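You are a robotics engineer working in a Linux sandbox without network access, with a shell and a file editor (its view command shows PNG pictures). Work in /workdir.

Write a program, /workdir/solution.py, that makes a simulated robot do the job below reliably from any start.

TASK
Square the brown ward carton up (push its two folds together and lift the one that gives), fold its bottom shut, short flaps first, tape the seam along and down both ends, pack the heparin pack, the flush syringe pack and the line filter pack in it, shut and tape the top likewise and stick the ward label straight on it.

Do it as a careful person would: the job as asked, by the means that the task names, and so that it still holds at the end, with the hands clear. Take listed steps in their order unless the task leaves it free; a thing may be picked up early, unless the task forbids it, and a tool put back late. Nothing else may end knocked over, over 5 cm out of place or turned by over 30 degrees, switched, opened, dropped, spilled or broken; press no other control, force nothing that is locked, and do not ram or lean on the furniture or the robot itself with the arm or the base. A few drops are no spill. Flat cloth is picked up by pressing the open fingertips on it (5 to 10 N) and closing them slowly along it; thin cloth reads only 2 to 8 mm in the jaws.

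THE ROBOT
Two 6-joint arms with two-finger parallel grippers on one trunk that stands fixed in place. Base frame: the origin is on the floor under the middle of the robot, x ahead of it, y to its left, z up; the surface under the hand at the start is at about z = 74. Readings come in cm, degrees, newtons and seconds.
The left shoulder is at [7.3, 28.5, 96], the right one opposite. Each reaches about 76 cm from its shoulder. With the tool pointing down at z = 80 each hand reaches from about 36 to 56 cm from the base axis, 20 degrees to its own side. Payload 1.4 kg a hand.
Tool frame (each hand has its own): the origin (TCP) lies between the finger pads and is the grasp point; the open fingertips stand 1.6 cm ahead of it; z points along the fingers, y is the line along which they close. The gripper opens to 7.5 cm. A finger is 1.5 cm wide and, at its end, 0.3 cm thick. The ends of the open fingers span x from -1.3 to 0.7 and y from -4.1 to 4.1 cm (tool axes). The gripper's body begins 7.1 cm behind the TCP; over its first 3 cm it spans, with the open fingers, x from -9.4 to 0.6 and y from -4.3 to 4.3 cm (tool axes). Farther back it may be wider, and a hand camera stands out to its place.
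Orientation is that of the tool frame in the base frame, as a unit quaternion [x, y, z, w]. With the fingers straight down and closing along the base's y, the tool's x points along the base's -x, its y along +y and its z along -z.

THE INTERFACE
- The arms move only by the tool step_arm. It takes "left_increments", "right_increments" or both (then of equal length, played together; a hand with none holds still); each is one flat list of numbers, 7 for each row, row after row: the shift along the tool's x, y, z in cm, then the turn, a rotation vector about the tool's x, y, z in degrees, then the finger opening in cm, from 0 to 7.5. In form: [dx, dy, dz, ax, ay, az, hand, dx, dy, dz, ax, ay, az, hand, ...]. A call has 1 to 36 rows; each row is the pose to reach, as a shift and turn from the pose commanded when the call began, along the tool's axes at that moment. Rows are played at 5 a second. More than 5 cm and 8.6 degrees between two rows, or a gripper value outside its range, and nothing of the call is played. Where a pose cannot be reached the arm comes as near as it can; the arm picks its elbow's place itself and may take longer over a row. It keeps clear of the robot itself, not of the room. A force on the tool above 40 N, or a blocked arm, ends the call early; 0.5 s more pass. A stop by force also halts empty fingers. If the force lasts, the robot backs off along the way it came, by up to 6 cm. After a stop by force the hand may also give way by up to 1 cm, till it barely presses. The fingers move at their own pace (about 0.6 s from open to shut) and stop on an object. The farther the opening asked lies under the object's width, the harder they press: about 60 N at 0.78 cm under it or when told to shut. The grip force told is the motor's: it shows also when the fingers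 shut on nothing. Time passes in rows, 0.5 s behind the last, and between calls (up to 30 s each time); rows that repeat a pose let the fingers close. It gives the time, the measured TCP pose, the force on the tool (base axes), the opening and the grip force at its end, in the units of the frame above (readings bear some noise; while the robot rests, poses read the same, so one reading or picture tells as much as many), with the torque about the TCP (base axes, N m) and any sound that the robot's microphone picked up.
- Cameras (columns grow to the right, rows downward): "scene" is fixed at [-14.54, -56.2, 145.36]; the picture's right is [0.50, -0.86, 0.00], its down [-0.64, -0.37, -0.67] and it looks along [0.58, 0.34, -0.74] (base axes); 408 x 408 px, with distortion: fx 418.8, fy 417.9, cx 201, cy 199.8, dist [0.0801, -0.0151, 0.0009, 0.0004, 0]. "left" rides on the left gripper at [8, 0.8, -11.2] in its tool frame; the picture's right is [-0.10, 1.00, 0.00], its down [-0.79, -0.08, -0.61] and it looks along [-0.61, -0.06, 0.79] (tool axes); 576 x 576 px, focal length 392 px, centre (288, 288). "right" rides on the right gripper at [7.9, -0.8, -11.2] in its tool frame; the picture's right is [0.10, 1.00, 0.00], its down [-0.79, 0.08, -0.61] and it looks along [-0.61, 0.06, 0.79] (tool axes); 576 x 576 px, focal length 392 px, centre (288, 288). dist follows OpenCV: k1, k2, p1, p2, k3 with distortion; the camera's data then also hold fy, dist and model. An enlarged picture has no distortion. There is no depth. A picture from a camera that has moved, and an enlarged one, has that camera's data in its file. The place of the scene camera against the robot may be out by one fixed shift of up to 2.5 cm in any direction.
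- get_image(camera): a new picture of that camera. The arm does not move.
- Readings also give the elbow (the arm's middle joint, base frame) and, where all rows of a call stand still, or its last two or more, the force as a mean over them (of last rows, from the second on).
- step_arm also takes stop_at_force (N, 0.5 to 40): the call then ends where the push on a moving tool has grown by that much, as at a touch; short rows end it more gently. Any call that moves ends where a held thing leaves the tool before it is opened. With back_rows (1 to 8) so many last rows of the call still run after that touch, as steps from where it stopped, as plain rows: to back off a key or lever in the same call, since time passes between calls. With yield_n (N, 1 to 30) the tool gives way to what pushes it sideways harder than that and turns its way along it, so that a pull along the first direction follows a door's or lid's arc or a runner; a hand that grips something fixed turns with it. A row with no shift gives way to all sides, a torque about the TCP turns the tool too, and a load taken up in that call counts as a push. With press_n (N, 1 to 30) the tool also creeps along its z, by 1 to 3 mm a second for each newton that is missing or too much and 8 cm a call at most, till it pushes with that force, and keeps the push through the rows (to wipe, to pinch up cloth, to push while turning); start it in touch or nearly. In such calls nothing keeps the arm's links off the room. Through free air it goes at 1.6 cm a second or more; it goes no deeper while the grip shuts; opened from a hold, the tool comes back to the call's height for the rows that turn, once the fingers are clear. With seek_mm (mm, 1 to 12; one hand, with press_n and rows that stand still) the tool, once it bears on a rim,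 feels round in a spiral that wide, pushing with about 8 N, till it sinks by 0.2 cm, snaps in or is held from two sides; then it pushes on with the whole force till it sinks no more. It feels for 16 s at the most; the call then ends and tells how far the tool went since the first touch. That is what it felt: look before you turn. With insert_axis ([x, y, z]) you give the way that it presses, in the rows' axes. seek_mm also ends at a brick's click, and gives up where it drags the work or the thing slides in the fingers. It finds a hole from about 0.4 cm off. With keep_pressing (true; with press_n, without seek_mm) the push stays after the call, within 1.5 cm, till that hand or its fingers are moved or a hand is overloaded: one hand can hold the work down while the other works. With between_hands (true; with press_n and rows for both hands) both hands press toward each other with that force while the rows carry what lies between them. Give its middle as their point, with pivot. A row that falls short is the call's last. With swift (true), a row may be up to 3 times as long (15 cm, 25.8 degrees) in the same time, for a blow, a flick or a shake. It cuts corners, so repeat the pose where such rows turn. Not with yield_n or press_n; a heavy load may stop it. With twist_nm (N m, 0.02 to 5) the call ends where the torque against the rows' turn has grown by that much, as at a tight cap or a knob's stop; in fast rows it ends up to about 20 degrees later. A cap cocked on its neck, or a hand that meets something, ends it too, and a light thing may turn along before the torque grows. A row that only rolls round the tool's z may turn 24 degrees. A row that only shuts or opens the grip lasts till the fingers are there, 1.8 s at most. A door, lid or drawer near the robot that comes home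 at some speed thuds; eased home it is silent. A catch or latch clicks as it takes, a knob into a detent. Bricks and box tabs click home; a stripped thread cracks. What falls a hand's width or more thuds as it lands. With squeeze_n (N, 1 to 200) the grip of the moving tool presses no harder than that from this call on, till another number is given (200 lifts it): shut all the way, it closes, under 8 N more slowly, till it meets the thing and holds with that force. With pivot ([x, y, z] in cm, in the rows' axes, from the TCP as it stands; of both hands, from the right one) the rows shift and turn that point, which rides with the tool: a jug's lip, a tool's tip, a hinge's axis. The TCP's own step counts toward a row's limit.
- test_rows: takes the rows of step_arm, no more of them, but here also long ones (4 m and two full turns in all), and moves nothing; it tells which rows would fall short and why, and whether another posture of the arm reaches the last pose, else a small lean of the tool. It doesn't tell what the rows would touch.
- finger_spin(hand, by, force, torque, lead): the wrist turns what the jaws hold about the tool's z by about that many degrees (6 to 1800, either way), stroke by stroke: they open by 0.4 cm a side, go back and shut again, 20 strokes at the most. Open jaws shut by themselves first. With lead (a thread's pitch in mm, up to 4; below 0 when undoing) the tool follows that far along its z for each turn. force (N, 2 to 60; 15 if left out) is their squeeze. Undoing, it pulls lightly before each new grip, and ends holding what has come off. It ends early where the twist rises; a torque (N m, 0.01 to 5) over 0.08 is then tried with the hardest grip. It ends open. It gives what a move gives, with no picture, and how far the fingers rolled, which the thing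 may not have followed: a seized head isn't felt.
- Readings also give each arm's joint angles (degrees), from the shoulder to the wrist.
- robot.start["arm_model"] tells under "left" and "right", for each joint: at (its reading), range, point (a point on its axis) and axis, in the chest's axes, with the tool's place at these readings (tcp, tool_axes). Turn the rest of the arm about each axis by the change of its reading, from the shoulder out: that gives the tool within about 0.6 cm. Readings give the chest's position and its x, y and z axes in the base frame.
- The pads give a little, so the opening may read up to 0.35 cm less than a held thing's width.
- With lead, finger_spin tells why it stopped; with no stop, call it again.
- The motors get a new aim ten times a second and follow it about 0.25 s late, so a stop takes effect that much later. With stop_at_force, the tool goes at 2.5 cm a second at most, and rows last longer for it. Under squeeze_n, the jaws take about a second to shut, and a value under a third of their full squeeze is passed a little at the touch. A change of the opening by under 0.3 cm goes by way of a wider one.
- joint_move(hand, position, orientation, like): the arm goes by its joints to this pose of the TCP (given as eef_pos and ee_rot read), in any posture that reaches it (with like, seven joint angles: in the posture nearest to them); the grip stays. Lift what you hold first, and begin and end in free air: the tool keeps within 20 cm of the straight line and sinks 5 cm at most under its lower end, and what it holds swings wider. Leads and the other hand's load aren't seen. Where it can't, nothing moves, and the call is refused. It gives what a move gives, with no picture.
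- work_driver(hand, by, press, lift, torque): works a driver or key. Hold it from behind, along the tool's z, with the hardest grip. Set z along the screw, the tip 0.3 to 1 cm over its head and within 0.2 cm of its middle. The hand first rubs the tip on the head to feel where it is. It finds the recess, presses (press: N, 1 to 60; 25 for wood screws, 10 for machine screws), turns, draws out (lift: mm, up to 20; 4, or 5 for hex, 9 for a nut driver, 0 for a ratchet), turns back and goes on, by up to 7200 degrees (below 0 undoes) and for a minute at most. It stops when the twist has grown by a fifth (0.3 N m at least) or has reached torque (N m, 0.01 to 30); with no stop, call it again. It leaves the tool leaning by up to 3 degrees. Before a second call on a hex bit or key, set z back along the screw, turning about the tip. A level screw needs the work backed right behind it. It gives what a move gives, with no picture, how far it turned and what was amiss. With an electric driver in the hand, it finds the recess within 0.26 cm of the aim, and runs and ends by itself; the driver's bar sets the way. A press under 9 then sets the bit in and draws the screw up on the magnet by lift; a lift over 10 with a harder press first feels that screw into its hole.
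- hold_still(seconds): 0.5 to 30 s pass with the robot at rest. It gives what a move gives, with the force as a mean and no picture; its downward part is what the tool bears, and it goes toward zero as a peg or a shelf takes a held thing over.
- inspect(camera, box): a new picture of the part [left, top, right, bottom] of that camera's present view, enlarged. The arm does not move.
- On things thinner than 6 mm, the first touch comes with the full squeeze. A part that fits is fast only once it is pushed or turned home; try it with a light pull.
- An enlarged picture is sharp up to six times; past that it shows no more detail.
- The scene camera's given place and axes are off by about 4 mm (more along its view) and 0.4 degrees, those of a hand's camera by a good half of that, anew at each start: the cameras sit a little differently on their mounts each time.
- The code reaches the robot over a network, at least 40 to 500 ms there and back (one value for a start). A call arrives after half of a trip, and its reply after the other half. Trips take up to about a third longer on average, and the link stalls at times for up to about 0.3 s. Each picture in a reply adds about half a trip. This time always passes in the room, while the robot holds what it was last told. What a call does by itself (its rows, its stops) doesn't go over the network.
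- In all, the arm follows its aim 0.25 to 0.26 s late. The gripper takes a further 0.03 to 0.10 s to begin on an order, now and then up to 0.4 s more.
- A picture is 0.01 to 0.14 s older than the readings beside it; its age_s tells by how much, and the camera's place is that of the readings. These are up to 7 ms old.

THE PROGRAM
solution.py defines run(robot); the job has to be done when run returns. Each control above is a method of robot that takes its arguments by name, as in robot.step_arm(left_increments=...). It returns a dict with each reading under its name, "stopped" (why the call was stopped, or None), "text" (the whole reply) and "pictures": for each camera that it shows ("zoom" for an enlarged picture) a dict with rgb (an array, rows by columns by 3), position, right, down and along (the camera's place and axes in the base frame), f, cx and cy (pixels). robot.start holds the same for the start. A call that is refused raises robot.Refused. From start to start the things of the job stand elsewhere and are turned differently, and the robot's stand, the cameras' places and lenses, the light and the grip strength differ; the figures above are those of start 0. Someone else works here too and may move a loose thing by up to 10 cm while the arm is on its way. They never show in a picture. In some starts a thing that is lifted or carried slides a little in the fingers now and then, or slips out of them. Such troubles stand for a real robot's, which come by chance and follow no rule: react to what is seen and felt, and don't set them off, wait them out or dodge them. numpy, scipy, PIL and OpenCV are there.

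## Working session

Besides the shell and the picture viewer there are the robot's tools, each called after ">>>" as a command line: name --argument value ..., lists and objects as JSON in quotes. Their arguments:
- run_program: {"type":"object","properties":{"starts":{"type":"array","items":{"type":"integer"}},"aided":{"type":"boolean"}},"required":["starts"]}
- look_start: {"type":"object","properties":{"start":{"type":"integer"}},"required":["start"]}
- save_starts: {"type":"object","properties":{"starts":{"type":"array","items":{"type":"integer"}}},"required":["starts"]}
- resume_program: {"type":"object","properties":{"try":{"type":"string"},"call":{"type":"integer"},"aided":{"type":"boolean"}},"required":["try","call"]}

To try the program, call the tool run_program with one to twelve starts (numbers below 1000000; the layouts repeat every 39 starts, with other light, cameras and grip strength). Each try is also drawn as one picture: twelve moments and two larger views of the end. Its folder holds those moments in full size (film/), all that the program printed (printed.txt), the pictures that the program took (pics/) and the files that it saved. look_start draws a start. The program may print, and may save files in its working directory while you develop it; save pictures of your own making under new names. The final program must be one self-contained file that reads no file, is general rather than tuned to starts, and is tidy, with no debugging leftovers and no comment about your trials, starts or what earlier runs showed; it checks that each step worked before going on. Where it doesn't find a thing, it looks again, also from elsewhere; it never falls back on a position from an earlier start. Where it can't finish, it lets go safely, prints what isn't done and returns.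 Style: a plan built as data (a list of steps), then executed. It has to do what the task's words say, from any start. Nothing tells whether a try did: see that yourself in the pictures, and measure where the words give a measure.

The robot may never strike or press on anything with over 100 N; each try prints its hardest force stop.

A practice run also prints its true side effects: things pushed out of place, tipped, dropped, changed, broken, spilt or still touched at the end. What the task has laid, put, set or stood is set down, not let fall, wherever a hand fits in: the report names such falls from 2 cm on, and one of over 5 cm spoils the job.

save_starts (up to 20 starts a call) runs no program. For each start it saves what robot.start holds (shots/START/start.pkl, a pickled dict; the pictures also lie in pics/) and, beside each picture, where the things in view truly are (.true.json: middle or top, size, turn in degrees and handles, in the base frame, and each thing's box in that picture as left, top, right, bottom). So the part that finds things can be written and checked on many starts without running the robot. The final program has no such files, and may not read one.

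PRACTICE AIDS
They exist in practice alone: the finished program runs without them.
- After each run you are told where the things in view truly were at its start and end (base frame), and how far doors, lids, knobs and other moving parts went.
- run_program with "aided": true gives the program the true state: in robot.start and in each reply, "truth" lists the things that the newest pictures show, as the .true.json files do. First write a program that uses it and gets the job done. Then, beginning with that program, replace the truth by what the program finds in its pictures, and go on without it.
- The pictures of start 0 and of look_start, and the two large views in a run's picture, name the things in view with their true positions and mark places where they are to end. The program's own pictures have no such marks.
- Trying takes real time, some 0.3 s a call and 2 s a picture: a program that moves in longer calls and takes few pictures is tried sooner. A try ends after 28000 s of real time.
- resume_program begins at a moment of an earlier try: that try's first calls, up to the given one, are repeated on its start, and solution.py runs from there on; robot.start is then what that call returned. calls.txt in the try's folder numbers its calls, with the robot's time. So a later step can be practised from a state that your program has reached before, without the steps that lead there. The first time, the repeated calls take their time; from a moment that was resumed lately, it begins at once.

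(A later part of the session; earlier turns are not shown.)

```bash
cd /workdir; ls; ls dev src tmp | head -100; wc -l src/* dev/*.py; tail -5 runs/031_start22/calls.txt
```

```text
__pycache__
dev
pics
runs
shots
solution.py
src
start0
tmp
dev:
base.py
build.sh
dry.py
e1.py
e2.py
e3.py
e4.py
e5.py
e6.py
e7.py
e8.py
e9.py
f1.py
g1.py
g2.py
g3.py
kin.py
kin0.py
lab.py
mk.sh
s1.py
s2.py
s3.py
s4.py

src:
a_geometry.py
b_driver.py
c_room.py

tmp:
draw.py
gunreach.py
last.sh
lay.pkl
lay.py
m.png
m2.png
m3.png
mont.py
p.sh
plan.py
rect.py
self.py
  194 src/a_geometry.py
  104 src/b_driver.py
   94 src/c_room.py
  155 dev/base.py
   37 dev/dry.py
   21 dev/e1.py
   18 dev/e2.py
   39 dev/e3.py
   42 dev/e4.py
   43 dev/e5.py
   21 dev/e6.py
   20 dev/e7.py
   21 dev/e8.py
   15 dev/e9.py
   38 dev/f1.py
   26 dev/g1.py
   19 dev/g2.py
   16 dev/g3.py
   54 dev/kin.py
   20 dev/kin0.py
   94 dev/lab.py
   34 dev/s1.py
   34 dev/s2.py
   19 dev/s3.py
   18 dev/s4.py
 1196 total
79 152.1 s get_image
80 155.6 s step_arm
81 155.8 s get_image
82 162.5 s step_arm
83 164.7 s step_arm
```

```bash
cd /workdir; cat src/a_geometry.py src/b_driver.py src/c_room.py
```

```text
import cv2
import numpy as np
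from scipy import ndimage
from scipy.optimize import least_squares

# ---------------------------------------------------------------- geometry (cm, degrees, newtons)

X, Y, Z = np.eye(3)
ZERO = np.zeros(3)
TABLE = 74.0


def unit(v):
    v = np.asarray(v, float)
    return v / np.linalg.norm(v)


def cross(a, b):
    return np.array([a[1] * b[2] - a[2] * b[1], a[2] * b[0] - a[0] * b[2], a[0] * b[1] - a[1] * b[0]])


def sin(deg):
    return np.sin(np.radians(deg))


def cos(deg):
    return np.cos(np.radians(deg))


def wrap(deg, period=360):
    return (deg + period / 2) % period - period / 2


def bearing(v):
    return np.degrees(np.arctan2(v[1], v[0]))


def heading(azimuth, elevation=0):
    return np.array([cos(azimuth) * cos(elevation), sin(azimuth) * cos(elevation), sin(elevation)])


def turn(vector):
    """Rotation matrix of a rotation vector."""
    return cv2.Rodrigues(np.radians(np.asarray(vector, float)))[0]


def turn_vector(R):
    return np.degrees(cv2.Rodrigues(np.ascontiguousarray(R))[0].ravel())


def axes(z, x=None, y=None):
    """A frame with this z axis, and its x or y axis as near as can be to the given one."""
    z = unit(z)
    if x is None:
        x = cross(y, z)
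    x = unit(x - z * np.dot(x, z))
    return np.column_stack([x, cross(z, x), z])


class Pose:
    def __init__(self, p=ZERO, R=np.eye(3)):
        self.p, self.R = np.array(p, float), np.array(R, float)

    def __matmul__(self, other):
        return Pose(self.at(other.p), self.R @ other.R)

    def __add__(self, shift):
        return Pose(self.p + shift, self.R)

    def __sub__(self, shift):
        return Pose(self.p - shift, self.R)

    def at(self, *points):
        """Local points in the outer frame."""
        return np.asarray(points[0] if len(points) == 1 else points, float) @ self.R.T + self.p

    def local(self, points):
        return (np.asarray(points, float) - self.p) @ self.R

    def inverse(self):
        return Pose(-self.p @ self.R, self.R.T)

    def turned(self, vector, about):
        R = turn(vector)
        return Pose(about + R @ (self.p - about), R @ self.R)

    def toward(self, other, share):
        return Pose(self.p + (other.p - self.p) * share, self.R @ turn(turn_vector(self.R.T @ other.R) * share))

    def gap(self, other):
        return np.linalg.norm(other.p - self.p), np.linalg.norm(turn_vector(self.R.T @ other.R))

    @property
    def yaw(self):
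        return bearing(self.R[:, 0])


def level(x, y, z, yaw):
    return Pose([x, y, z], turn(Z * yaw))


def placing(point, R, at):
    """The pose with axes R whose local point 'at' lies on the given point."""
    return Pose(point - R @ at, R)


# ---------------------------------------------------------------- the arms

SIDE = {'left': 1, 'right': -1}
OTHER = {'left': 'right', 'right': 'left'}
LIMITS = np.array([[-148, 173], [-88, 118], [2, 175], [-88, 88], [2, 178], [-118, 118]], float)
STIFFNESS = np.array([400, 400, 300, 14, 14, 10.0])
FLANGE = np.array([[0, 0, 1], [0, 1, 0], [-1, 0, 0]], float)
OPEN = 7.5
TIP = np.array([-0.3, 0, 1.6])


def shoulder(hand):
    return np.array([6, 30 * SIDE[hand], 96.0])


def forward(hand, q):
    """The tool's pose, and the places of shoulder, elbow and both wrist joints."""
    s = SIDE[hand]
    R = turn(Z * -s * q[0])
    joints = [shoulder(hand) + R @ [2, 0, 0]]
    for angle, link in ((q[1], [0, 0, 26.4]), (q[2] - 90, [24.5, 0, 6]), (q[3], [7.4, 0, 0])):
        R = R @ turn(Y * angle)
        joints.append(joints[-1] + R @ link)
    R = R @ turn(Z * s * (q[4] - 90)) @ turn(X * -s * q[5])
    return Pose(joints[-1] + R @ [16.63, 0, -4.4], R @ FLANGE), joints


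def inverse(hand, pose):
    """Joint angles for a pose, and how many degrees they keep from their ends (below 0: out of reach)."""
    s, upper, fore = SIDE[hand], 26.4, 25.22
    w = pose.at(-4.4, 0, -16.63) - shoulder(hand)
    azimuth = bearing(w)
    R = turn(Z * -azimuth) @ pose.R @ FLANGE.T
    yaw = np.degrees(np.arcsin(np.clip(R[1, 0], -1, 1)))
    pitch = (bearing([R[0, 0], -R[2, 0]]) + 90) % 360 - 90
    R = turn(Z * -yaw) @ turn(Y * -pitch) @ R
    out, up = np.hypot(w[0], w[1]) - 2 - 7.4 * cos(pitch), w[2] + 7.4 * sin(pitch)
    span = np.hypot(out, up)
    bend = np.degrees(np.arccos(np.clip((span ** 2 - upper ** 2 - fore ** 2) / (2 * upper * fore), -1, 1)))
    lean = bearing([up, out]) - bearing([upper + fore * cos(bend), fore * sin(bend)])
    q = np.array([-s * azimuth, lean, bend + 13.76, pitch - lean - bend + 76.24, 90 + s * yaw, -s * bearing(R[1:, 1])])
    return q, min((q - LIMITS[:, 0]).min(), (LIMITS[:, 1] - q).min(), 8 * (upper + fore - span))


def jacobian(hand, q):
    """Shift and turn of the tool for one degree of each joint."""
    here = forward(hand, q)[0]
    moved = [forward(hand, q + step)[0] for step in np.eye(6) * 0.05]
    return np.array([np.r_[m.p - here.p, turn_vector(m.R @ here.R.T)] for m in moved]).T / 0.05


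def pushing(hand, pose, force, at=TIP):
    """The pose to command so that the soft arm, standing at 'pose', pushes with this force at a point of the tool."""
    q = inverse(hand, pose)[0]
    torque = jacobian(hand, q).T @ np.r_[np.asarray(force) * 0.573, cross(pose.R @ at, force) * 0.01]
    return forward(hand, q + np.degrees(torque / STIFFNESS))[0]


def hand_balls(opening):
    """Balls (x, y, z, radius) in the tool frame that fill fingers, gripper and camera."""
    finger = [(-0.3, 0.15, 1.4, 0.2), (0.2, 0.3, 0, 0.4), (-1.2, 0.3, 0, 0.4), (0.1, 0.5, -2.7, 0.5), (-3, 0.6, -1.8, 0.6),
              (-5.2, 0.5, -3.2, 0.5), (-3, 1, -4, 1), (0, 0.6, -5.6, 0.6), (-8.8, 0.6, -6, 0.6), (-4.4, 1.1, -5.6, 1.2)]
    balls = [(x, s * (opening / 2 + y), z, r) for x, y, z, r in finger for s in (1, -1)]
    balls += [(x, y, -8.6, 1.6) for x in (-7.9, -4.4, -0.9) for y in (-2.8, 0, 2.8)]
    return np.array(balls + [(-4.4, 0, -12.5, 3.3), (2, 0, -11.8, 1.2), (5, 0, -11.8, 1.2), (8.6, 0, -12, 2.3)])


def arm_balls(hand, pose, opening):
    """Balls in the base frame that fill the hand and the arm from its elbow on."""
    balls = hand_balls(opening)
    _, elbow, pitch, yaw = forward(hand, inverse(hand, pose)[0])[1]
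    links = [(*yaw, 3.9), (*pitch, 4)] + [(*(pitch + (elbow - pitch) * share), 3.5) for share in (0.25, 0.5, 0.75, 1)]
    return np.vstack([np.column_stack([pose.at(balls[:, :3]), balls[:, 3]]), links])


class Box:
    def __init__(self, pose, size):
        self.pose, self.size = pose, np.array(size, float)

    def distance(self, balls):
        beyond = np.abs(self.pose.local(balls[:, :3])) - self.size / 2
        return (np.linalg.norm(np.maximum(beyond, 0), axis=1) + np.minimum(beyond.max(axis=1), 0) - balls[:, 3]).min()


TRUNK = {'crossbar': Box(Pose([4.25, 0, 81.7]), (26.5, 88, 8.5)),
         'mast': Box(Pose([-3, 0, 120]), (10, 10, 80)),
         'left base': Box(Pose([6, 30, 91]), (12, 12, 16)),
         'right base': Box(Pose([6, -30, 91]), (12, 12, 16))}


# ---------------------------------------------------------------- moving the arms

class Trouble(Exception):
    """A step did not go as planned."""


class Arms:
    """Plays paths of (pose, opening) on the robot and keeps track of what was commanded."""

    def __init__(self, robot):
        self.robot = robot
        self.reading = robot.start
        self.command = {hand: self.pose(hand) for hand in SIDE}
        self.opening = {hand: min(OPEN, self.width(hand) + 0.1) for hand in SIDE}

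    def joints(self, hand):
        return np.delete(self.reading[hand + '_joint angles'], 2)

    def pose(self, hand):
        return Pose(self.reading[hand + '_eef_pos'], forward(hand, self.joints(hand))[0].R)

    def width(self, hand):
        return self.reading[hand + '_gripper_width']

    def force(self, hand):
        return np.array(self.reading.get(hand + '_mean force', self.reading[hand + '_ft_force']))

    def call(self, name, **arguments):
        reply = getattr(self.robot, name)(**arguments)
        if 'left_eef_pos' in reply:
            self.reading = reply
        return reply

    def play(self, paths, **options):
        """Plays one path for each named hand, together. Returns True if it was stopped by a touch that was asked for."""
        count = max(map(len, paths.values()))
        for first in range(0, count, 36):
            rows, ends = {}, {}
            for hand, path in paths.items():
                part = (path + path[-1:] * count)[first:min(count, first + 36)]
                start = self.command[hand]
                rows[hand + '_increments'] = [round(float(number), 4) for pose, opening in part for number in
                                              (*start.local(pose.p), *turn_vector(start.R.T @ pose.R), opening)]
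                ends[hand] = part[-1]
            reply = self.call('step_arm', **rows, **options)
            for hand, (pose, opening) in ends.items():
                self.command[hand], self.opening[hand] = pose, opening
            short = [line for line in reply['text'].splitlines() if 'out of reach' in line]
            if reply['stopped'] or short:
                for hand in paths:
                    if reply['stopped'] or any(line.startswith(hand) for line in short):
                        self.command[hand] = self.pose(hand)
                if short or 'stop_at_force' not in options:
                    raise Trouble(reply['stopped'] or short[0])
                return True
        return False

    def line(self, hand, *goals, opening=None, speed=3.0, spin=7.0, rows=1):
        """A path of straight pieces from the commanded pose through the goals."""
        path, start = [], self.command[hand]
        opening = self.opening[hand] if opening is None else opening
        for goal in goals:
            length, angle = start.gap(goal)
            count = int(np.ceil(max(rows, length / speed, angle / spin)))
            path += [(start.toward(goal, (k + 1) / count), opening) for k in range(count)]
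            start = goal
        return path

    def swing(self, hand, *goals, opening=None):
        """A path through the goals along which the joints turn evenly."""
        path, start = [], self.command[hand]
        opening = self.opening[hand] if opening is None else opening
        for goal in goals:
            q0, q1 = inverse(hand, start)[0], inverse(hand, goal)[0]
            count = 1
            while True:
                poses = [start] + [forward(hand, q0 + (q1 - q0) * k / count)[0] for k in range(1, count)] + [goal]
                worst = max(max(a.gap(b)[0] / 4.2, a.gap(b)[1] / 7.8) for a, b in zip(poses, poses[1:]))
                if worst <= 1:
                    break
                if count > 150:
                    raise Trouble('no smooth way for the %s hand' % hand)
                count = int(np.ceil(count * worst))
            path += [(pose, opening) for pose in poses[1:]]
            start = goal
        return path

    def move(self, hand, *goals, opening=None, speed=3.0, spin=7.0, rows=1, **options):
        return self.play({hand: self.line(hand, *goals, opening=opening, speed=speed, spin=spin, rows=rows)}, **options)

    def grip(self, hand, opening, squeeze=200):
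        self.play({hand: [(self.command[hand], opening)] * 4}, squeeze_n=squeeze)
        return self.width(hand)

    def settle(self, hand, goal, within=0.1, tries=3):
        """Takes out what the soft joints lag behind the goal."""
        for _ in range(tries):
            now = self.pose(hand)
            length, angle = now.gap(goal)
            if length < within and angle < 10 * within:
                break
            self.move(hand, Pose(self.command[hand].p + goal.p - now.p, goal.R @ now.R.T @ self.command[hand].R))


# ---------------------------------------------------------------- keeping clear of things

def pointing(azimuth, pitch, roll=0):
    """Tool axes for fingers that point this far below the horizon; without roll the camera hangs under them."""
    return axes(heading(azimuth, -pitch), x=heading(azimuth, -pitch - 90)) @ turn(Z * roll)


def radial(hand, point):
    return bearing(point - shoulder(hand))


def between(one, other):
    return (np.linalg.norm(one[:, None, :3] - other[None, :, :3], axis=2) - one[:, None, 3] - other[None, :, 3]).min()


class Mover(Arms):
    """Chooses postures and ways that keep clear of the boxes in self.things."""

    def __init__(self, robot):
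        super().__init__(robot)
        self.things = {}
        self.load = {hand: np.zeros((0, 4)) for hand in SIDE}

    def balls(self, hand, pose, opening):
        load = self.load[hand]
        return np.vstack([arm_balls(hand, pose, opening), np.column_stack([pose.at(load[:, :3]), load[:, 3]])])

    def room(self, hand, poses, opening=None, skip=(), other=None, floor=-99):
        """The least clearance (cm) of the arm at these poses, and what limits it. Five degrees of a joint count as 1 cm."""
        opening = self.opening[hand] if opening is None else opening
        least = min((inverse(hand, pose)[1] / 5, 'reach') for pose in poses)
        if least[0] <= floor:
            return least
        boxes = {name: box for name, box in {**TRUNK, **self.things}.items() if not any(word in name for word in skip)}
        if other is None:
            other = self.balls(OTHER[hand], self.command[OTHER[hand]], self.opening[OTHER[hand]])
        for pose in poses:
            balls = self.balls(hand, pose, opening)
            gaps = [(box.distance(balls), name) for name, box in boxes.items()]
            if 'table' not in skip:
                gaps.append(((balls[:, 2] - balls[:, 3]).min() - TABLE, 'table'))
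            if 'arm' not in skip:
                gaps.append((between(balls, other) - 2, 'arm'))
            least = min(least, *gaps)
            if least[0] <= floor:
                break
        return least

    def choose(self, hand, choices, poses, enough=2.5, **options):
        """Of (cost, choice) pairs the choice whose poses have the most room for their cost."""
        best, score = None, -np.inf
        for cost, choice in sorted(choices, key=lambda pair: pair[0]):
            if enough - cost <= score:
                break
            room, limit = self.room(hand, poses(choice), floor=score + cost, **options)
            if min(room, enough) - cost > score:
                best, score = (choice, room, limit), min(room, enough) - cost
        return best

    def route(self, hand, goal, opening=None, skip=()):
        """A path to the goal that keeps clear of everything."""
        start = self.command[hand]
        wide = max(self.opening[hand], self.opening[hand] if opening is None else opening)
        want = min(2.5, self.room(hand, [start, goal], wide, skip)[0] - 0.3)

        def raised(pose, up, back):
            return pose + (Z * up - pose.R[:, 2] * back)

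        lifts = [(0, 0), (5, 0), (0, 6), (6, 6), (12, 0), (12, 8), (20, 6)]
        ways = [(sum(a) + sum(b), [raised(p, *lift) for p, lift in ((start, a), (goal, b)) if any(lift)]) for a in lifts for b in lifts]
        ways = [way for _, way in sorted(ways, key=lambda pair: pair[0])]
        middle = (inverse(hand, start)[0] + inverse(hand, goal)[0]) / 2
        spread = np.random.default_rng(0).normal(size=(150, 6)) * [20, 25, 25, 25, 20, 30]
        for k, q in enumerate(np.clip(middle + spread, LIMITS[:, 0] + 15, LIMITS[:, 1] - 15)):
            way = ways[k % 25]
            ways.append(way[:1] + [forward(hand, q)[0]] + way[1:])
        best, score = None, -np.inf
        for way in ways:
            if way and self.room(hand, way, wide, skip, floor=max(score, 0))[0] <= max(score, 0):
                continue
            path = self.swing(hand, *way, goal, opening=opening)
            room = self.room(hand, [pose for pose, _ in path], wide, skip, floor=score)[0]
            if room > score:
                best, score = path, room
            if room >= want:
                break
        if score < min(want, 0.5):
            raise Trouble('no free way for the %s hand' % hand)
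        return best

    def travel(self, hand, goal, opening=None, skip=()):
        self.play({hand: self.route(hand, goal, opening, skip)})
```

```bash
cd /workdir; cat dev/lab.py dev/mk.sh dev/dry.py; cat dev/f1.py; cat tmp/last.sh
```

```text
# ---- laboratory helpers
import pickle
np.set_printoptions(precision=2, suppress=True, linewidth=170)
az = heading
KNOWN = ['t:', 'chest', 'stops so far', 'stopped in'] + [h + k for h in SIDE for k in ('_eef', '_ee_rot', '_ft_', '_gripper_w', '_finger_f', '_joint a', '_elbow', '_mean f', ' joints allow')]
class Lab(Mover):
    def __init__(self, robot):
        self.T = {}; self.n = 0; self.note(robot.start); Mover.__init__(self, robot)
    def note(self, r):
        self.fresh = []
        for t in r.get('truth') or []:
            k = t['name'].replace('brown ward carton ', ''); self.T[k] = t; self.fresh.append(k)
    def call(self, name, **kw):
        self.n += 1; r = Arms.call(self, name, **kw); self.note(r)
        if name not in ('get_image', 'inspect'):
            extra = [l[:150] for l in r['text'].split('\n') if not any(l.startswith(p) for p in KNOWN)]
            if extra: print('  !', self.n, extra)
        return r
    def pic(self, c): return self.call('get_image', camera=c)['pictures'][c]
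    def zoom(self, c, box): return self.call('inspect', camera=c, box=[int(b) for b in box])['pictures']['zoom']
    def state(self, *tag, only=''):
        T = self.T; c = T.get('brown ward carton', {}) if 'brown ward carton' in self.fresh else {}
        print(f'#{self.n}', *tag, *([c['centre'], c['yaw'], c['tilt']] if c else []), ' '.join(f"{''.join(w[0] for w in k.split())}={t['now']:.0f}" for k, t in sorted(T.items()) if 'now' in t and k in self.fresh and k != 'back wall' and (abs(t['now']) > .5)))
    def flat(self):
        t = self.T['inside']; u = az(t['yaw'] + 180); v = cross(Z, u); C = np.array(t['top']) - 4.7 * v; C[2] = 74
        return (lambda s, t, z=0: C + u * (11 - s) + v * t + Z * z), u, v
    def clear(self, h, pose, opening=OPEN, skip=()):
        B = arm_balls(h, pose, opening); W = dict(TRUNK)
        for k, t in self.T.items():
            if 'size' in t and 'centre' in t and 'carton' != k[-6:] and not any(s in k for s in skip): W[k] = Box(level(*t['centre'], t['yaw']), t['size'])
        d = {k: w.distance(B) for k, w in W.items()}; d['reach'] = inverse(h, pose)[1] / 5
        k = min(d, key=d.get); return round(d[k], 1), k
    def go(self, **goals):
        for h, g in goals.items():
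            c = self.clear(h, g[0], g[1])
            if c[0] < .5: print('tight', h, c)
        self.play({h: self.swing(h, g[0], opening=g[1]) for h, g in goals.items()})
def best(h, p, z, y):
    return max([axes(z, y=s * np.asarray(y)) for s in (1, -1)], key=lambda R: inverse(h, Pose(p, R))[1])
def run(robot):
    b = Lab(robot)
    try: trial(b)
    except Trouble as e: print('TROUBLE', b.n, str(e)[:200])
def cam_mount(h):
    s=SIDE[h]; al=unit([-.61,-.06*s,.79]); r=unit([-.10*s,1,0]); return Pose([8,.8*s,-11.2],axes(al,x=r))
def eye_pose(b,h,target,dist,azs,els,skip=()):
    bestp=None
    for a in azs:
      for e in els:
        d=heading(a,-e)
        for r in range(0,360,20):
            C=Pose(np.asarray(target)-d*dist,axes(d,x=cross(d,Z))@turn(Z*r)); P=C@cam_mount(h).inverse()
            m=min(inverse(h,P)[1]/5,4); q=inverse(h,P)[0]
            if m<=0: continue
            B=arm_balls(h,P,7.5); O=arm_balls(OTHER[h],b.command[OTHER[h]],7.5)
            m=min(m,b.clear(h,P,skip=skip)[0],(B[:,2]-B[:,3]).min()-76,(np.linalg.norm(B[:,None,:3]-O[None,:,:3],axis=2)-B[:,None,3]-O[None,:,3]).min()-2)-abs(q[5])*.003
            if bestp is None or m>bestp[0]: bestp=(m,P,a,e,r)
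    if bestp[0]<1: print('eye tight',bestp[0],bestp[2:])
    return bestp[1]
def project(p,P):
    d=np.asarray(P,float)-p['position'];z=d@p['along']
    return np.stack([p['cx']+p['f']*(d@p['right'])/z,p['cy']+p['f']*(d@p['down'])/z],-1)
def zoom_at(b,h,P,size):
    C=b.pose(h)@cam_mount(h); l=C.local(P); c=288+392*l[:2]/l[2]; r=392*size/2/l[2]; c=np.clip(c,r,576-r)
    return b.zoom(h,[*(c-r),*(c+r)])
def szoom(b,P,size):
    p=b.robot.start['pictures'].get('scene') or b.pic('scene'); b.robot.start['pictures']['scene']=p
    c=project(p,P); r=p['f']*size/2/((np.asarray(P)-p['position'])@p['along']); c=np.clip(c,r,408-r)
    return b.zoom('scene',[*(c-r),*(c+r)])
def boxframe(b,end='bottom'):
    """upper rim frame from the truth: x toward the left wall"""
    T=b.T; pts=[];E1=[]
    for k,sg in (('left',1),('right',-1)):
        n=f'{k} {end} flap'
        if n in b.seen: pts.append((np.array(T[n]['pivot']),11*sg,0))
    for k,sg in (('front',1),('back',-1)):
        n=f'{k} {end} flap'
        if n in b.seen: pts.append((np.array(T[n]['pivot'])-Z*.4,0,7.5*sg*(1 if end=='bottom' else -1)))
    if len(pts)<2: print('few points',b.seen)
    r=least_squares(lambda x:np.concatenate([level(*x).at(a,c,0)-p for p,a,c in pts]),[*pts[0][0],120])
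    return level(*r.x)
def look(b,*cams):
    b.seen=set()
    for c in cams or ('scene','left','right'): b.pic(c); b.seen|=set(b.fresh)
    b.fresh=list(b.seen)
def carton_things(B,short=0,long=0):
    th={'carton body':Box(B@Pose(-Z*(B.p[2]-74)/2),(22.4,15.4,B.p[2]-74+.8))}
    for name,yaw,dist,w,ang in (('near',0,11,14.4,short),('far',180,11,14.4,short),('right',90,7.5,21.6,long),('left',-90,7.5,21.6,long)):
        th[f'carton {name} flap']=Box(B@level(0,0,0,yaw)@Pose([dist,0,.2],turn(Y*-ang))@Pose(Z*3.8),(.4,w,7.6))
    return th
def others(b):
    return {k:Box(level(*t['centre'],t['yaw']),t['size']) for k,t in b.T.items() if 'size' in t and 'centre' in t and 'carton' != k[-6:] and 'leaflet' not in k}
#!/bin/bash
cd /workdir; cat src/a_geometry.py src/b_driver.py src/c_room.py dev/lab.py "$@" > solution.py; python3 -m py_compile solution.py
"""kinematic dry run of solution.py: python3 dev/dry.py START"""
import sys,pickle,json,glob,io,contextlib
ns={}; exec(open('/workdir/solution.py').read(),ns); globals().update(ns)
class Fake:
    class Refused(Exception): pass
    def __init__(s,n):
        s.start=pickle.load(open(f'/workdir/shots/{n}/start.pkl','rb'))
        s.truth=[t for f in glob.glob(f'/workdir/shots/{n}/pics/*.true.json') for t in json.load(open(f))['things']]
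        s.start['truth']=s.truth; s.n=0; s.msgs=[]
        s.P={h:forward(h,np.delete(s.start[h+'_joint angles'],2))[0] for h in SIDE}; s.g={h:7.5 for h in SIDE}
        s.W=dict(TRUNK); s.W['table']=Box(Pose([40,0,69]),(200,200,9))
        for t in s.truth:
            if 'size' in t and 'centre' in t and t['name']!='brown ward carton' and 'leaflet' not in t['name']: s.W[t['name']]=Box(level(*t['centre'],t['yaw']),t['size'])
    def reply(s):
        r={'text':'t: 0','stopped':None,'truth':s.truth,'pictures':dict(s.start['pictures'],zoom=s.start['pictures']['left'])}
        for h in SIDE: r.update({h+'_eef_pos':s.P[h].p,h+'_joint angles':np.insert(inverse(h,s.P[h])[0],2,0),h+'_gripper_width':s.g[h],h+'_ft_force':np.zeros(3),h+'_ft_torque':np.zeros(3)})
        return r
    def step_arm(s,**k):
        s.n+=1; rows={h:np.reshape(k[h+'_increments'],(-1,7)) for h in SIDE if h+'_increments' in k}; P0=dict(s.P); worst={}
        for i in range(len(next(iter(rows.values())))):
            for h,r in rows.items():
                P=P0[h]@Pose(r[i,:3],turn(r[i,3:6])); d,a=P.gap(s.P[h]); s.P[h]=P; s.g[h]=r[i,6]
                c={'reach':inverse(h,P)[1]/5,'row':min(5-d,8.6-a)}
                B=arm_balls(h,P,r[i,6]); c.update({n:w.distance(B) for n,w in s.W.items()})
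                O=arm_balls(OTHER[h],s.P[OTHER[h]],s.g[OTHER[h]])
                c['other arm']=(np.linalg.norm(B[:,None,:3]-O[None,:,:3],axis=2)-B[:,None,3]-O[None,:,3]).min()-1
                for n,v in c.items():
                    if v<min(0,worst.get((h,n),0)): worst[h,n]=v
        if worst: s.msgs.append(f'call {s.n}: '+', '.join(f'{h[0]} {n} {v:.1f}' for (h,n),v in worst.items()))
        return s.reply()
    def other(s,**k): s.n+=1; return s.reply()
    get_image=inspect=hold_still=other
f=Fake(int(sys.argv[1]))
import os
if os.environ.get('PRE'): exec(os.environ['PRE'])
with contextlib.redirect_stdout(io.StringIO() if len(sys.argv)<3 else sys.stdout): run(f)
print('\n'.join(f.msgs[:25]) or 'dry run clean',f.n,'calls')
SP=11.5; SK=8
def arc(B,yaw,dist,along,r,ph):
    return (B@level(0,0,0,yaw)@Pose([dist,along,0 if dist>9 else .4],turn(Y*-ph))).at(.4,0,r)
def foldpair(b,B,spec,top,skip,dwell):
    paths={}; oth=np.array([[0,0,0,0.]])
    for h,(yaw,dist,r,als) in spec.items():
        n=-(B@level(0,0,0,yaw)).R[:,0]; ra=radial(h,B.p); ch=[]
        for a in range(-45,76,15):
          for p in range(45,86,10):
            for ro in range(-90,91,30):
              for al in als:
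                R=pointing(ra+a*-SIDE[h],p,ro); lean=R[:,2]@n
                if lean>.15: ch.append((abs(lean-.45)*2+abs(ro)*.004+abs(al)*.1,(R,al,a,p,ro)))
        ps=lambda c,phs=(-20,45,90,top):[placing(arc(B,yaw,dist,c[1],r,ph),c[0],TIP) for ph in phs]
        c,room,why=b.choose(h,ch,ps,opening=0,skip=skip,other=oth,enough=1.5); print(h,c[1:],round(room,1),why)
        oth=np.vstack([arm_balls(h,p,0) for p in ps(c)[2:]])
        paths[h]=ps(c,np.arange(-24,top+1,4))
    for h in paths: b.travel(h,paths[h][0],0)
    for h in paths: b.settle(h,paths[h][0],.2,1)
    n=len(paths['left'])
    for i,j in ((0,13),(13,22),(22,n)):
        b.play({h:[(p,0) for p in paths[h][i:j]] for h in paths}); look(b,'scene'); b.state(j*4-28,b.force('left'),b.force('right'))
    b.call('hold_still',seconds=dwell); look(b); b.state('dwelt')
    b.play({h:[(p,0) for p in paths[h][:8:-3]]+[(paths[h][9]+Z*k,0) for k in (2,4,6)] for h in paths}); look(b); b.state('off')
def trial(b):
    b.opening['left']=0; b.opening['right']=0
    b.travel('right',Pose([25,-48,100],pointing(-30,70)))
    e1=az(120); e2=cross(Z,e1); C=np.array([44,-24,74.])
    W=Pose(C+11*e1-7.5*e2+Z*12.9,np.column_stack([e2,Z,e1]))
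    GR=Pose([15-SP,5.3,0],turn(X*22))@Pose([0,7,0],axes(az(-90-SK-7),x=X))
    b.move('left',W@GR+Z*3,W@GR,speed=1.5); look(b,'scene'); b.state('down',b.force('left'))
    for o in (.8,1.3,2,4): b.move('left',b.command['left'],opening=o,rows=2)
    b.move('left',b.command['left']@Pose(-Z*6)); look(b); b.state('free')
    B=boxframe(b); print(B.p,B.yaw); b.things={**others(b),**carton_things(B)}
    foldpair(b,B,{'left':(0,11,5.8,(0,)),'right':(180,11,5.8,(-2,0,2))},128,('body','near','far'),3)
    B=boxframe(b); print(B.p,B.yaw); b.things={**others(b),**carton_things(B,70)}
    foldpair(b,B,{'right':(90,7.5,5,(0,)),'left':(-90,7.5,5,(0,))},92,('carton',),5)
    B=boxframe(b); print(B.p,B.yaw)
#!/bin/bash
# usage: last.sh cols size pattern...   montage of the newest run's pictures
cd /workdir; R=$(ls -d runs/* | sort -V | tail -1); c=$1; s=$2; shift 2; F=""
for p in "$@"; do F="$F $(ls $R/pics/$p.png 2>/dev/null | grep -v /000_)"; done
python3 tmp/mont.py tmp/m.png $c $s $F
```

```bash
cd /workdir; cat dev/s2.py dev/s3.py dev/s4.py; cat runs/031_start22/printed.txt; sed -n 36,60p runs/031_start22/calls.txt | tr '\n' ';'; ls runs/031_start22 runs/031_start22/film
```

```text
SP=11.5; SK=8; PI=48
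def trial(b):
    at,u,v=b.flat()
    a0=bearing(-v)-SK; d=az(a0); R=axes(az(a0,-PI),x=az(a0+90)); A=np.array([-.3,-3.75,1.6])
    tip=lambda: b.pose('left').at(A)
    P=at(SP,14.1); G=lambda P: placing(P,R,A)
    S=at(22,-5,1); RP=axes(-Z,x=v)
    b.go(left=(G(P+Z*12),7.5),right=(placing(S+Z*10,RP,TIP),7.5))
    b.move('right',placing(S+Z*1,RP,TIP),speed=2); b.move('right',pushing('right',placing(S,RP,TIP),-Z*12),rows=3)
    b.move('left',G(P+Z*1.2),speed=2)
    b.move('left',G(P-Z*.5),rows=5); z0=tip()[2]; print(z0,b.force('left'))
    b.move('left',G(P+Z*1.5))
    P[2]=z0+.38; b.settle('left',G(P),.05); off=b.command['left'].p-b.pose('left').p
    b.move('left',b.command['left']-v*2.2,speed=.5); b.pic('left'); b.state(tip()-P,b.force('left'))
    H=P-v*8.8
    for ph,r in ((8,6.5),(20,6),(35,5.2),(48,4.4)):
        b.move('left',G(H+r*(v*cos(ph)+Z*sin(ph)))+off,speed=.4); b.pic('left'); b.state(ph,b.force('left'))
    p0=b.command['left']
    b.play({'left':[(p0-R[:,1]*3.6*k/8,7.5*(1-k/8)) for k in range(1,9)]},squeeze_n=20)
    b.move('left',b.command['left'],rows=4,squeeze_n=200);b.pic('left');b.state('pinched',b.width('left'))
    if b.width('left')<.1 and hasattr(b.robot,'joint_move'): return
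    b.move('right',b.command['right']+(Z*14-u*12),opening=0)
    FL=Pose([15-SP,5.3,0],turn(X*25)); GR=FL@Pose([0,6,0],axes(az(-90-SK),x=X))    # tool in the left wall's frame
    W0=placing(np.array([44,-6,104.]),turn(Z*50)@turn(X*10),GR.p)
    b.move('left',b.command['left']+Z*8,speed=1.5); b.pic('left'); b.state('up')
    b.move('left',W0@GR,speed=2); b.pic('left'); b.pic('scene'); b.state('air',b.reading['left_ft_torque'])
    print(b.T['left wall']['centre'],W0.at(7.5,0,0),b.T['back wall']['centre'],W0.at(-11,0,0))
    S=W0.at(-18,3,0); RR=axes(az(30,-50),x=-Z)
    b.go(right=(placing(S+Z*6,RR,TIP),0)); b.move('right',placing(S,RR,TIP),speed=1.5); b.pic('right')
    for th in (20,45,70,90,110):
        b.move('left',(W0@Pose(ZERO,turn(Y*th)))@GR,spin=5); b.pic('scene'); b.state(th,b.reading['left_ft_torque'],b.force('right'))
    b.pic('left');b.pic('right')
    b.move('left',(W0@Pose(ZERO,turn(Y*75)))@GR,spin=5); b.move('right',b.command['right']+Z*4-W0.R[:,0]*8); b.pic('scene'); b.pic('left'); b.state('relaxed')
    b.call('hold_still',seconds=15); b.pic('left'); b.state('15 s')
SP=11.5; SK=8
def trial(b):
    b.opening['left']=0; b.opening['right']=0
    FL=Pose([15-SP,5.3,0],turn(X*25)); GR=FL@Pose([0,6,0],axes(az(-90-SK),x=X))
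    W0=placing(np.array([44,-6,104.]),turn(Z*50)@turn(X*10),GR.p)
    b.move('left',(W0@Pose(ZERO,turn(Y*103)))@GR,spin=5); b.pic('scene'); b.state('over')
    b.move('left',(W0@Pose(ZERO,turn(Y*70)))@GR,spin=5); b.move('right',b.command['right']+Z*4-W0.R[:,0]*8); b.pic('scene'); b.state('relaxed')
    b.travel('right',Pose([25,-48,100],pointing(-30,70)))
    e1=az(120); e2=cross(Z,e1); C=np.array([44,-24,74.])
    W=Pose(C+11*e1-7.5*e2+Z*12.6,np.column_stack([e2,Z,e1]))
    GR=Pose([15-SP,5.3,0],turn(X*26))@Pose([0,6.8,0],axes(az(-90-SK),x=X))
    print(inverse('left',W@GR),inverse('left',W@GR+Z*4))
    b.move('left',W@GR+(Z*4+e1*4),speed=2,spin=5); b.pic('scene'); b.pic('left'); b.state('hang',b.T['left wall']['centre'],W.at(7.5,0,0))
    b.move('left',W@GR+Z*1,speed=1); b.pic('scene'); b.state('low',b.T['left wall']['centre'],b.force('left'))
    b.move('left',W@GR-Z*.5,speed=1); b.pic('scene'); b.state('down',b.T['left wall']['centre'],b.force('left'))
    for o in (1,1.6,2.5,4): b.move('left',b.command['left'],opening=o,rows=2)
    b.move('left',b.command['left']@Pose(-Z*6)); b.pic('scene'); b.pic('left'); b.pic('right'); b.state('free')
    for k,t in b.T.items():
        if 'wall' in k or 'flap' in k: print(k,t['centre'],t['pivot'],t['axis'])
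SP=11.5; SK=8
def trial(b):
    b.opening['left']=0; b.opening['right']=0
    FL=Pose([15-SP,5.3,0],turn(X*25)); GR0=FL@Pose([0,6,0],axes(az(-90-SK),x=X))
    W0=placing(np.array([44,-6,104.]),turn(Z*50)@turn(X*10),GR0.p)
    GR=Pose([15-SP,5.3,0],turn(X*3))@Pose([0,6.6,0],axes(az(-90-SK),x=X))
    W1=b.command['left']@GR.inverse()@Pose(ZERO,turn(Y*-95)); r0=b.command['right']
    e1=az(130); e2=cross(Z,e1); C=np.array([42,-16,80.])
    HANG=Pose(C+11*e1-7.5*e2+Z*12.6,np.column_stack([e2,Z,e1]))@Pose([15-SP,5.3,0],turn(X*26))@Pose([0,6.8,0],axes(az(-90-SK),x=X))
    roll=lambda th:(W1@Pose(ZERO,turn(Y*th)))@GR
    for th,dwell in ((115,0),(115,10),(135,0),(155,0)):
        b.move('left',roll(th),spin=5)
        if dwell: b.call('hold_still',seconds=dwell)
        b.pic('scene'); b.state('over',th,b.reading['left_ft_torque'])
        b.move('left',roll(75),spin=5); b.move('right',r0+Z*6-W0.R[:,0]*16); b.pic('scene'); b.state('relaxed')
        b.move('left',roll(75).toward(HANG,.5)+Z*6,speed=2,spin=5); b.pic('scene'); b.state('half')
        b.move('left',HANG,speed=2,spin=5); b.pic('scene'); b.state('hang')
        b.move('left',roll(75).toward(HANG,.5)+Z*6,roll(60),speed=2,spin=5); b.move('right',r0+Z*3,r0)
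#2 over 115 [0.28, -0.11, -0.1] [33.2, -25.5, 84.9] -151.0 2 ftf=1 lbf=-3 ltf=-1 lw=112 rtf=1 rw=112
#5 relaxed [42.8, -21.1, 81.6] -152.0 23 ftf=1 lbf=-8 ltf=-1 lw=96 rtf=1 rw=96
#7 half [39.5, -21.9, 93.7] -107.0 33 ftf=1 lbf=-13 ltf=-1 lw=93 rtf=1 rw=93
#9 hang [41.1, -18.1, 92.8] -27.0 85 ftf=1 lbf=-17 ltf=-1 lw=69 rw=69
#14 over 115 [0.27, -0.03, -0.05] [34.4, -25.9, 84.9] -146.0 4 ftf=1 lbf=-7 ltf=-1 lw=113 rtf=1 rw=113
#17 relaxed [43.4, -20.9, 80.6] -151.0 29 ftf=1 lbf=-8 ltf=-1 lw=102 rtf=1 rw=102
#19 half [38.4, -21.8, 92.2] -111.0 30 ftf=1 lbf=-13 ltf=-1 lw=101 rtf=1 rw=101
#21 hang [40.0, -19.4, 92.5] -35.0 83 ftf=1 lbf=-17 ltf=-1 lw=77 rw=77
#25 over 135 [0.28, -0.03, -0.1] [31.0, -28.3, 87.3] -144.0 7 ftf=1 lbf=-8 ltf=-1 lw=130 rtf=1 rw=130
#28 relaxed [43.8, -20.8, 80.1] -149.0 32 ftf=1 lbf=-10 ltf=-1 lw=104 rtf=1 rw=104
#30 half [38.0, -21.6, 91.4] -113.0 30 ftf=1 lbf=-13 ltf=-1 lw=104 rtf=1 rw=104
#32 hang [38.6, -20.9, 92.3] -46.0 82 ftf=1 lbf=-17 ltf=-1 lw=87 rw=87
#36 over 155 [0.63, -0.21, -0.25] [29.8, -30.7, 89.2] -133.0 25 ftf=1 lbf=-17 lw=135 rtf=1 rw=135
#39 relaxed [44.0, -20.7, 80.0] -149.0 32 ftf=1 lbf=-10 ltf=-1 lw=104 rtf=1 rw=104
#41 half [37.4, -21.3, 90.8] -114.0 31 ftf=1 lbf=-13 ltf=-1 lw=106 rtf=1 rw=106
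#43 hang [37.4, -21.8, 92.1] -52.0 82 ftf=1 lbf=-17 ltf=-1 lw=93 rtf=1 rw=93
36 50.9 s get_image;37 52.8 s step_arm;38 51.0 s get_image;39 52.9 s step_arm;40 53.2 s get_image;41 55.8 s step_arm;42 57.8 s step_arm;43 58.1 s get_image;44 61.6 s step_arm;45 61.9 s get_image;46 65.4 s step_arm;47 65.7 s get_image;48 72.5 s step_arm;49 74.7 s step_arm;50 77.7 s step_arm;51 88.5 s hold_still;52 88.8 s get_image;53 91.3 s step_arm;54 93.3 s step_arm;55 93.5 s get_image;56 97.0 s step_arm;57 97.3 s get_image;58 100.9 s step_arm;59 101.2 s get_image;60 107.9 s step_arm;runs/031_start22:
calls.txt
film
film.png
pics
printed.txt
solution.py

runs/031_start22/film:
00_51s.png
01_53s.png
02_66s.png
03_78s.png
04_89s.png
05_97s.png
06_114s.png
07_120s.png
08_128s.png
09_142s.png
10_156s.png
11_165s.png
```

```bash
cd /workdir; cat dev/g1.py dev/g2.py dev/g3.py; ls runs | tr '\n' ' '; nproc; free -g
```

```text
ROLLER=np.array([14.15,-5,0])
def gun(b):
    t=b.T['red tape gun']; return level(*t['centre'],t['yaw'])
def gs(b,tag):
    t=b.T['red tape gun']; print('#',b.n,tag,'red tape gun' in b.fresh,t['centre'],t['yaw'],t['tilt'],t.get('handles'),b.force('right'),b.reading['right_ft_torque'],b.width('right'))
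def trial(b):
    G=gun(b); NAT=Pose([-7.5,-1.75,0],axes(-Z,x=-X))
    b.go(right=(G@NAT+Z*14,5.5)); zoom_at(b,'right',G.at(9,-2,0),16); gs(b,'above')
    b.move('right',G@NAT+Z*.3,speed=2); b.settle('right',G@NAT); gs(b,'open')
    b.grip('right',0); b.move('right',b.command['right']+Z*8,speed=1.5); b.call('hold_still',seconds=1); b.pic('right'); gs(b,'lifted')
    G2=level(41,-35,78.1,72)
    b.go(right=(G2@NAT+Z*8,0)); b.pic('scene'); gs(b,'turned')
    b.move('right',G2@NAT,speed=1); b.grip('right',5.5); b.move('right',b.command['right']+Z*12); b.pic('right'); gs(b,'laid')
    G=gun(b) if 0 else G2
    REV=Pose([-5,-1.75,0],axes(-Z*cos(25)+X*sin(25),x=X))
    b.go(right=(G@REV+Z*10,4.5)); b.pic('right'); gs(b,'rev above')
    b.move('right',G@REV,speed=2); b.settle('right',G@REV); b.pic('right'); gs(b,'rev at')
    b.grip('right',0); b.move('right',b.command['right']+Z*10,speed=1.5); b.pic('right'); gs(b,'lifted')
    d=heading(115); psi=-70
    def up(P,psi):
        x=-d*cos(psi)+Z*sin(psi); y=d*sin(psi)+Z*cos(psi)
        return placing(P,np.column_stack([x,y,cross(x,y)]),ROLLER)@REV
    P=np.array([49,-36,76.3])
    b.go(right=(up(P+Z*5,psi),0)); b.pic('right'); gs(b,'upright'); zoom_at(b,'right',P+Z*7,16)
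    b.go(left=(eye_pose(b,'left',P+Z*3,32,range(-90,-20,15),(15,25,35)),7.5)); b.pic('left'); zoom_at(b,'left',P+Z*6,12)
    b.pic('scene')
ROLLER=np.array([14.15,-5,0]); REV=Pose([-5,-1.75,0],axes(-Z*cos(25)+X*sin(25),x=X)); RL=REV.local(ROLLER)
def trial(b):
    b.opening['right']=0
    d=heading(115)
    def up(P,psi):
        x=-d*cos(psi)+Z*sin(psi); y=d*sin(psi)+Z*cos(psi)
        return placing(P,np.column_stack([x,y,cross(x,y)]),ROLLER)@REV
    def gs(tag):
        t=b.T['red tape gun']; print('#',b.n,tag,t['centre'],t['yaw'],t['tilt'],b.pose('right').at(RL),b.force('right'),b.reading['right_ft_torque'],b.T['brown ward carton']['centre'])
    P=np.array([50,-38,76.3]); 
    b.move('left',b.command['left']+np.array([-4,8,4]))
    b.move('right',up(P+Z*3,-70)); szoom(b,P+Z*3+d*5,24); gs('above')
    for z in (1.5,.5,-.5,-1.5):
        b.move('right',up(P+Z*z,-70),rows=3); gs(z)
    for s in (3,6,10):
        b.move('right',up(P-Z*1.5+d*s,-70),speed=.6); szoom(b,P+Z*3+d*5,24); gs(('pull',s))
    for z in (1,4):
        b.move('right',up(P+Z*z+d*10,-70),speed=.6); szoom(b,P+Z*3+d*5,24); gs(('lift',z))
    b.pic('left')
ROLLER=np.array([14.15,-5,0]); REV=Pose([-5,-1.75,0],axes(-Z*cos(25)+X*sin(25),x=X)); RL=REV.local(ROLLER)
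def trial(b):
    b.opening['right']=0
    d=heading(115)
    def up(P,psi):
        x=-d*cos(psi)+Z*sin(psi); y=d*sin(psi)+Z*cos(psi)
        return placing(P,np.column_stack([x,y,cross(x,y)]),ROLLER)@REV
    def gs(tag):
        t=b.T['red tape gun']; print('#',b.n,tag,t['centre'],t['yaw'],t['tilt'],b.pose('right').at(RL),b.force('right'),b.reading['right_ft_torque'])
    P=np.array([50,-38,76.5]); 
    b.move('left',b.command['left']+np.array([-4,8,4]))
    for psi,F in ((-70,12),(-40,12),(-100,12)):
        b.move('right',up(P+Z*3,psi)); b.move('right',up(P,psi),speed=1)
        b.move('right',pushing('right',up(P,psi),-Z*F,RL),rows=5); b.call('hold_still',seconds=1); szoom(b,P+Z*3+d*5,20); gs((psi,'press'))
        b.move('right',pushing('right',up(P+d*6,psi),-Z*F+d*2,RL),speed=.6); szoom(b,P+Z*3+d*5,20); gs('pull')
        b.move('right',up(P+d*6+Z*3,psi),speed=.6); szoom(b,P+Z*3+d*5,20); gs('lift')
003_start17 004_start2 005_start2 006_start19 007_start19 008_start9 009_start9 010_start9 011_start9 012_start17 013_start17 014_start17 015_start17 016_start9 017_start9 018_start22 019_start22 020_start22 021_start22 022_start22 023_start22 024_start22 025_start22 026_start22 027_start22 028_start22 029_start22 030_start22 031_start22 2
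               total        used        free      shared  buff/cache   available
Mem:               3           0           3           0           0           3
Swap:              0           0           0
```

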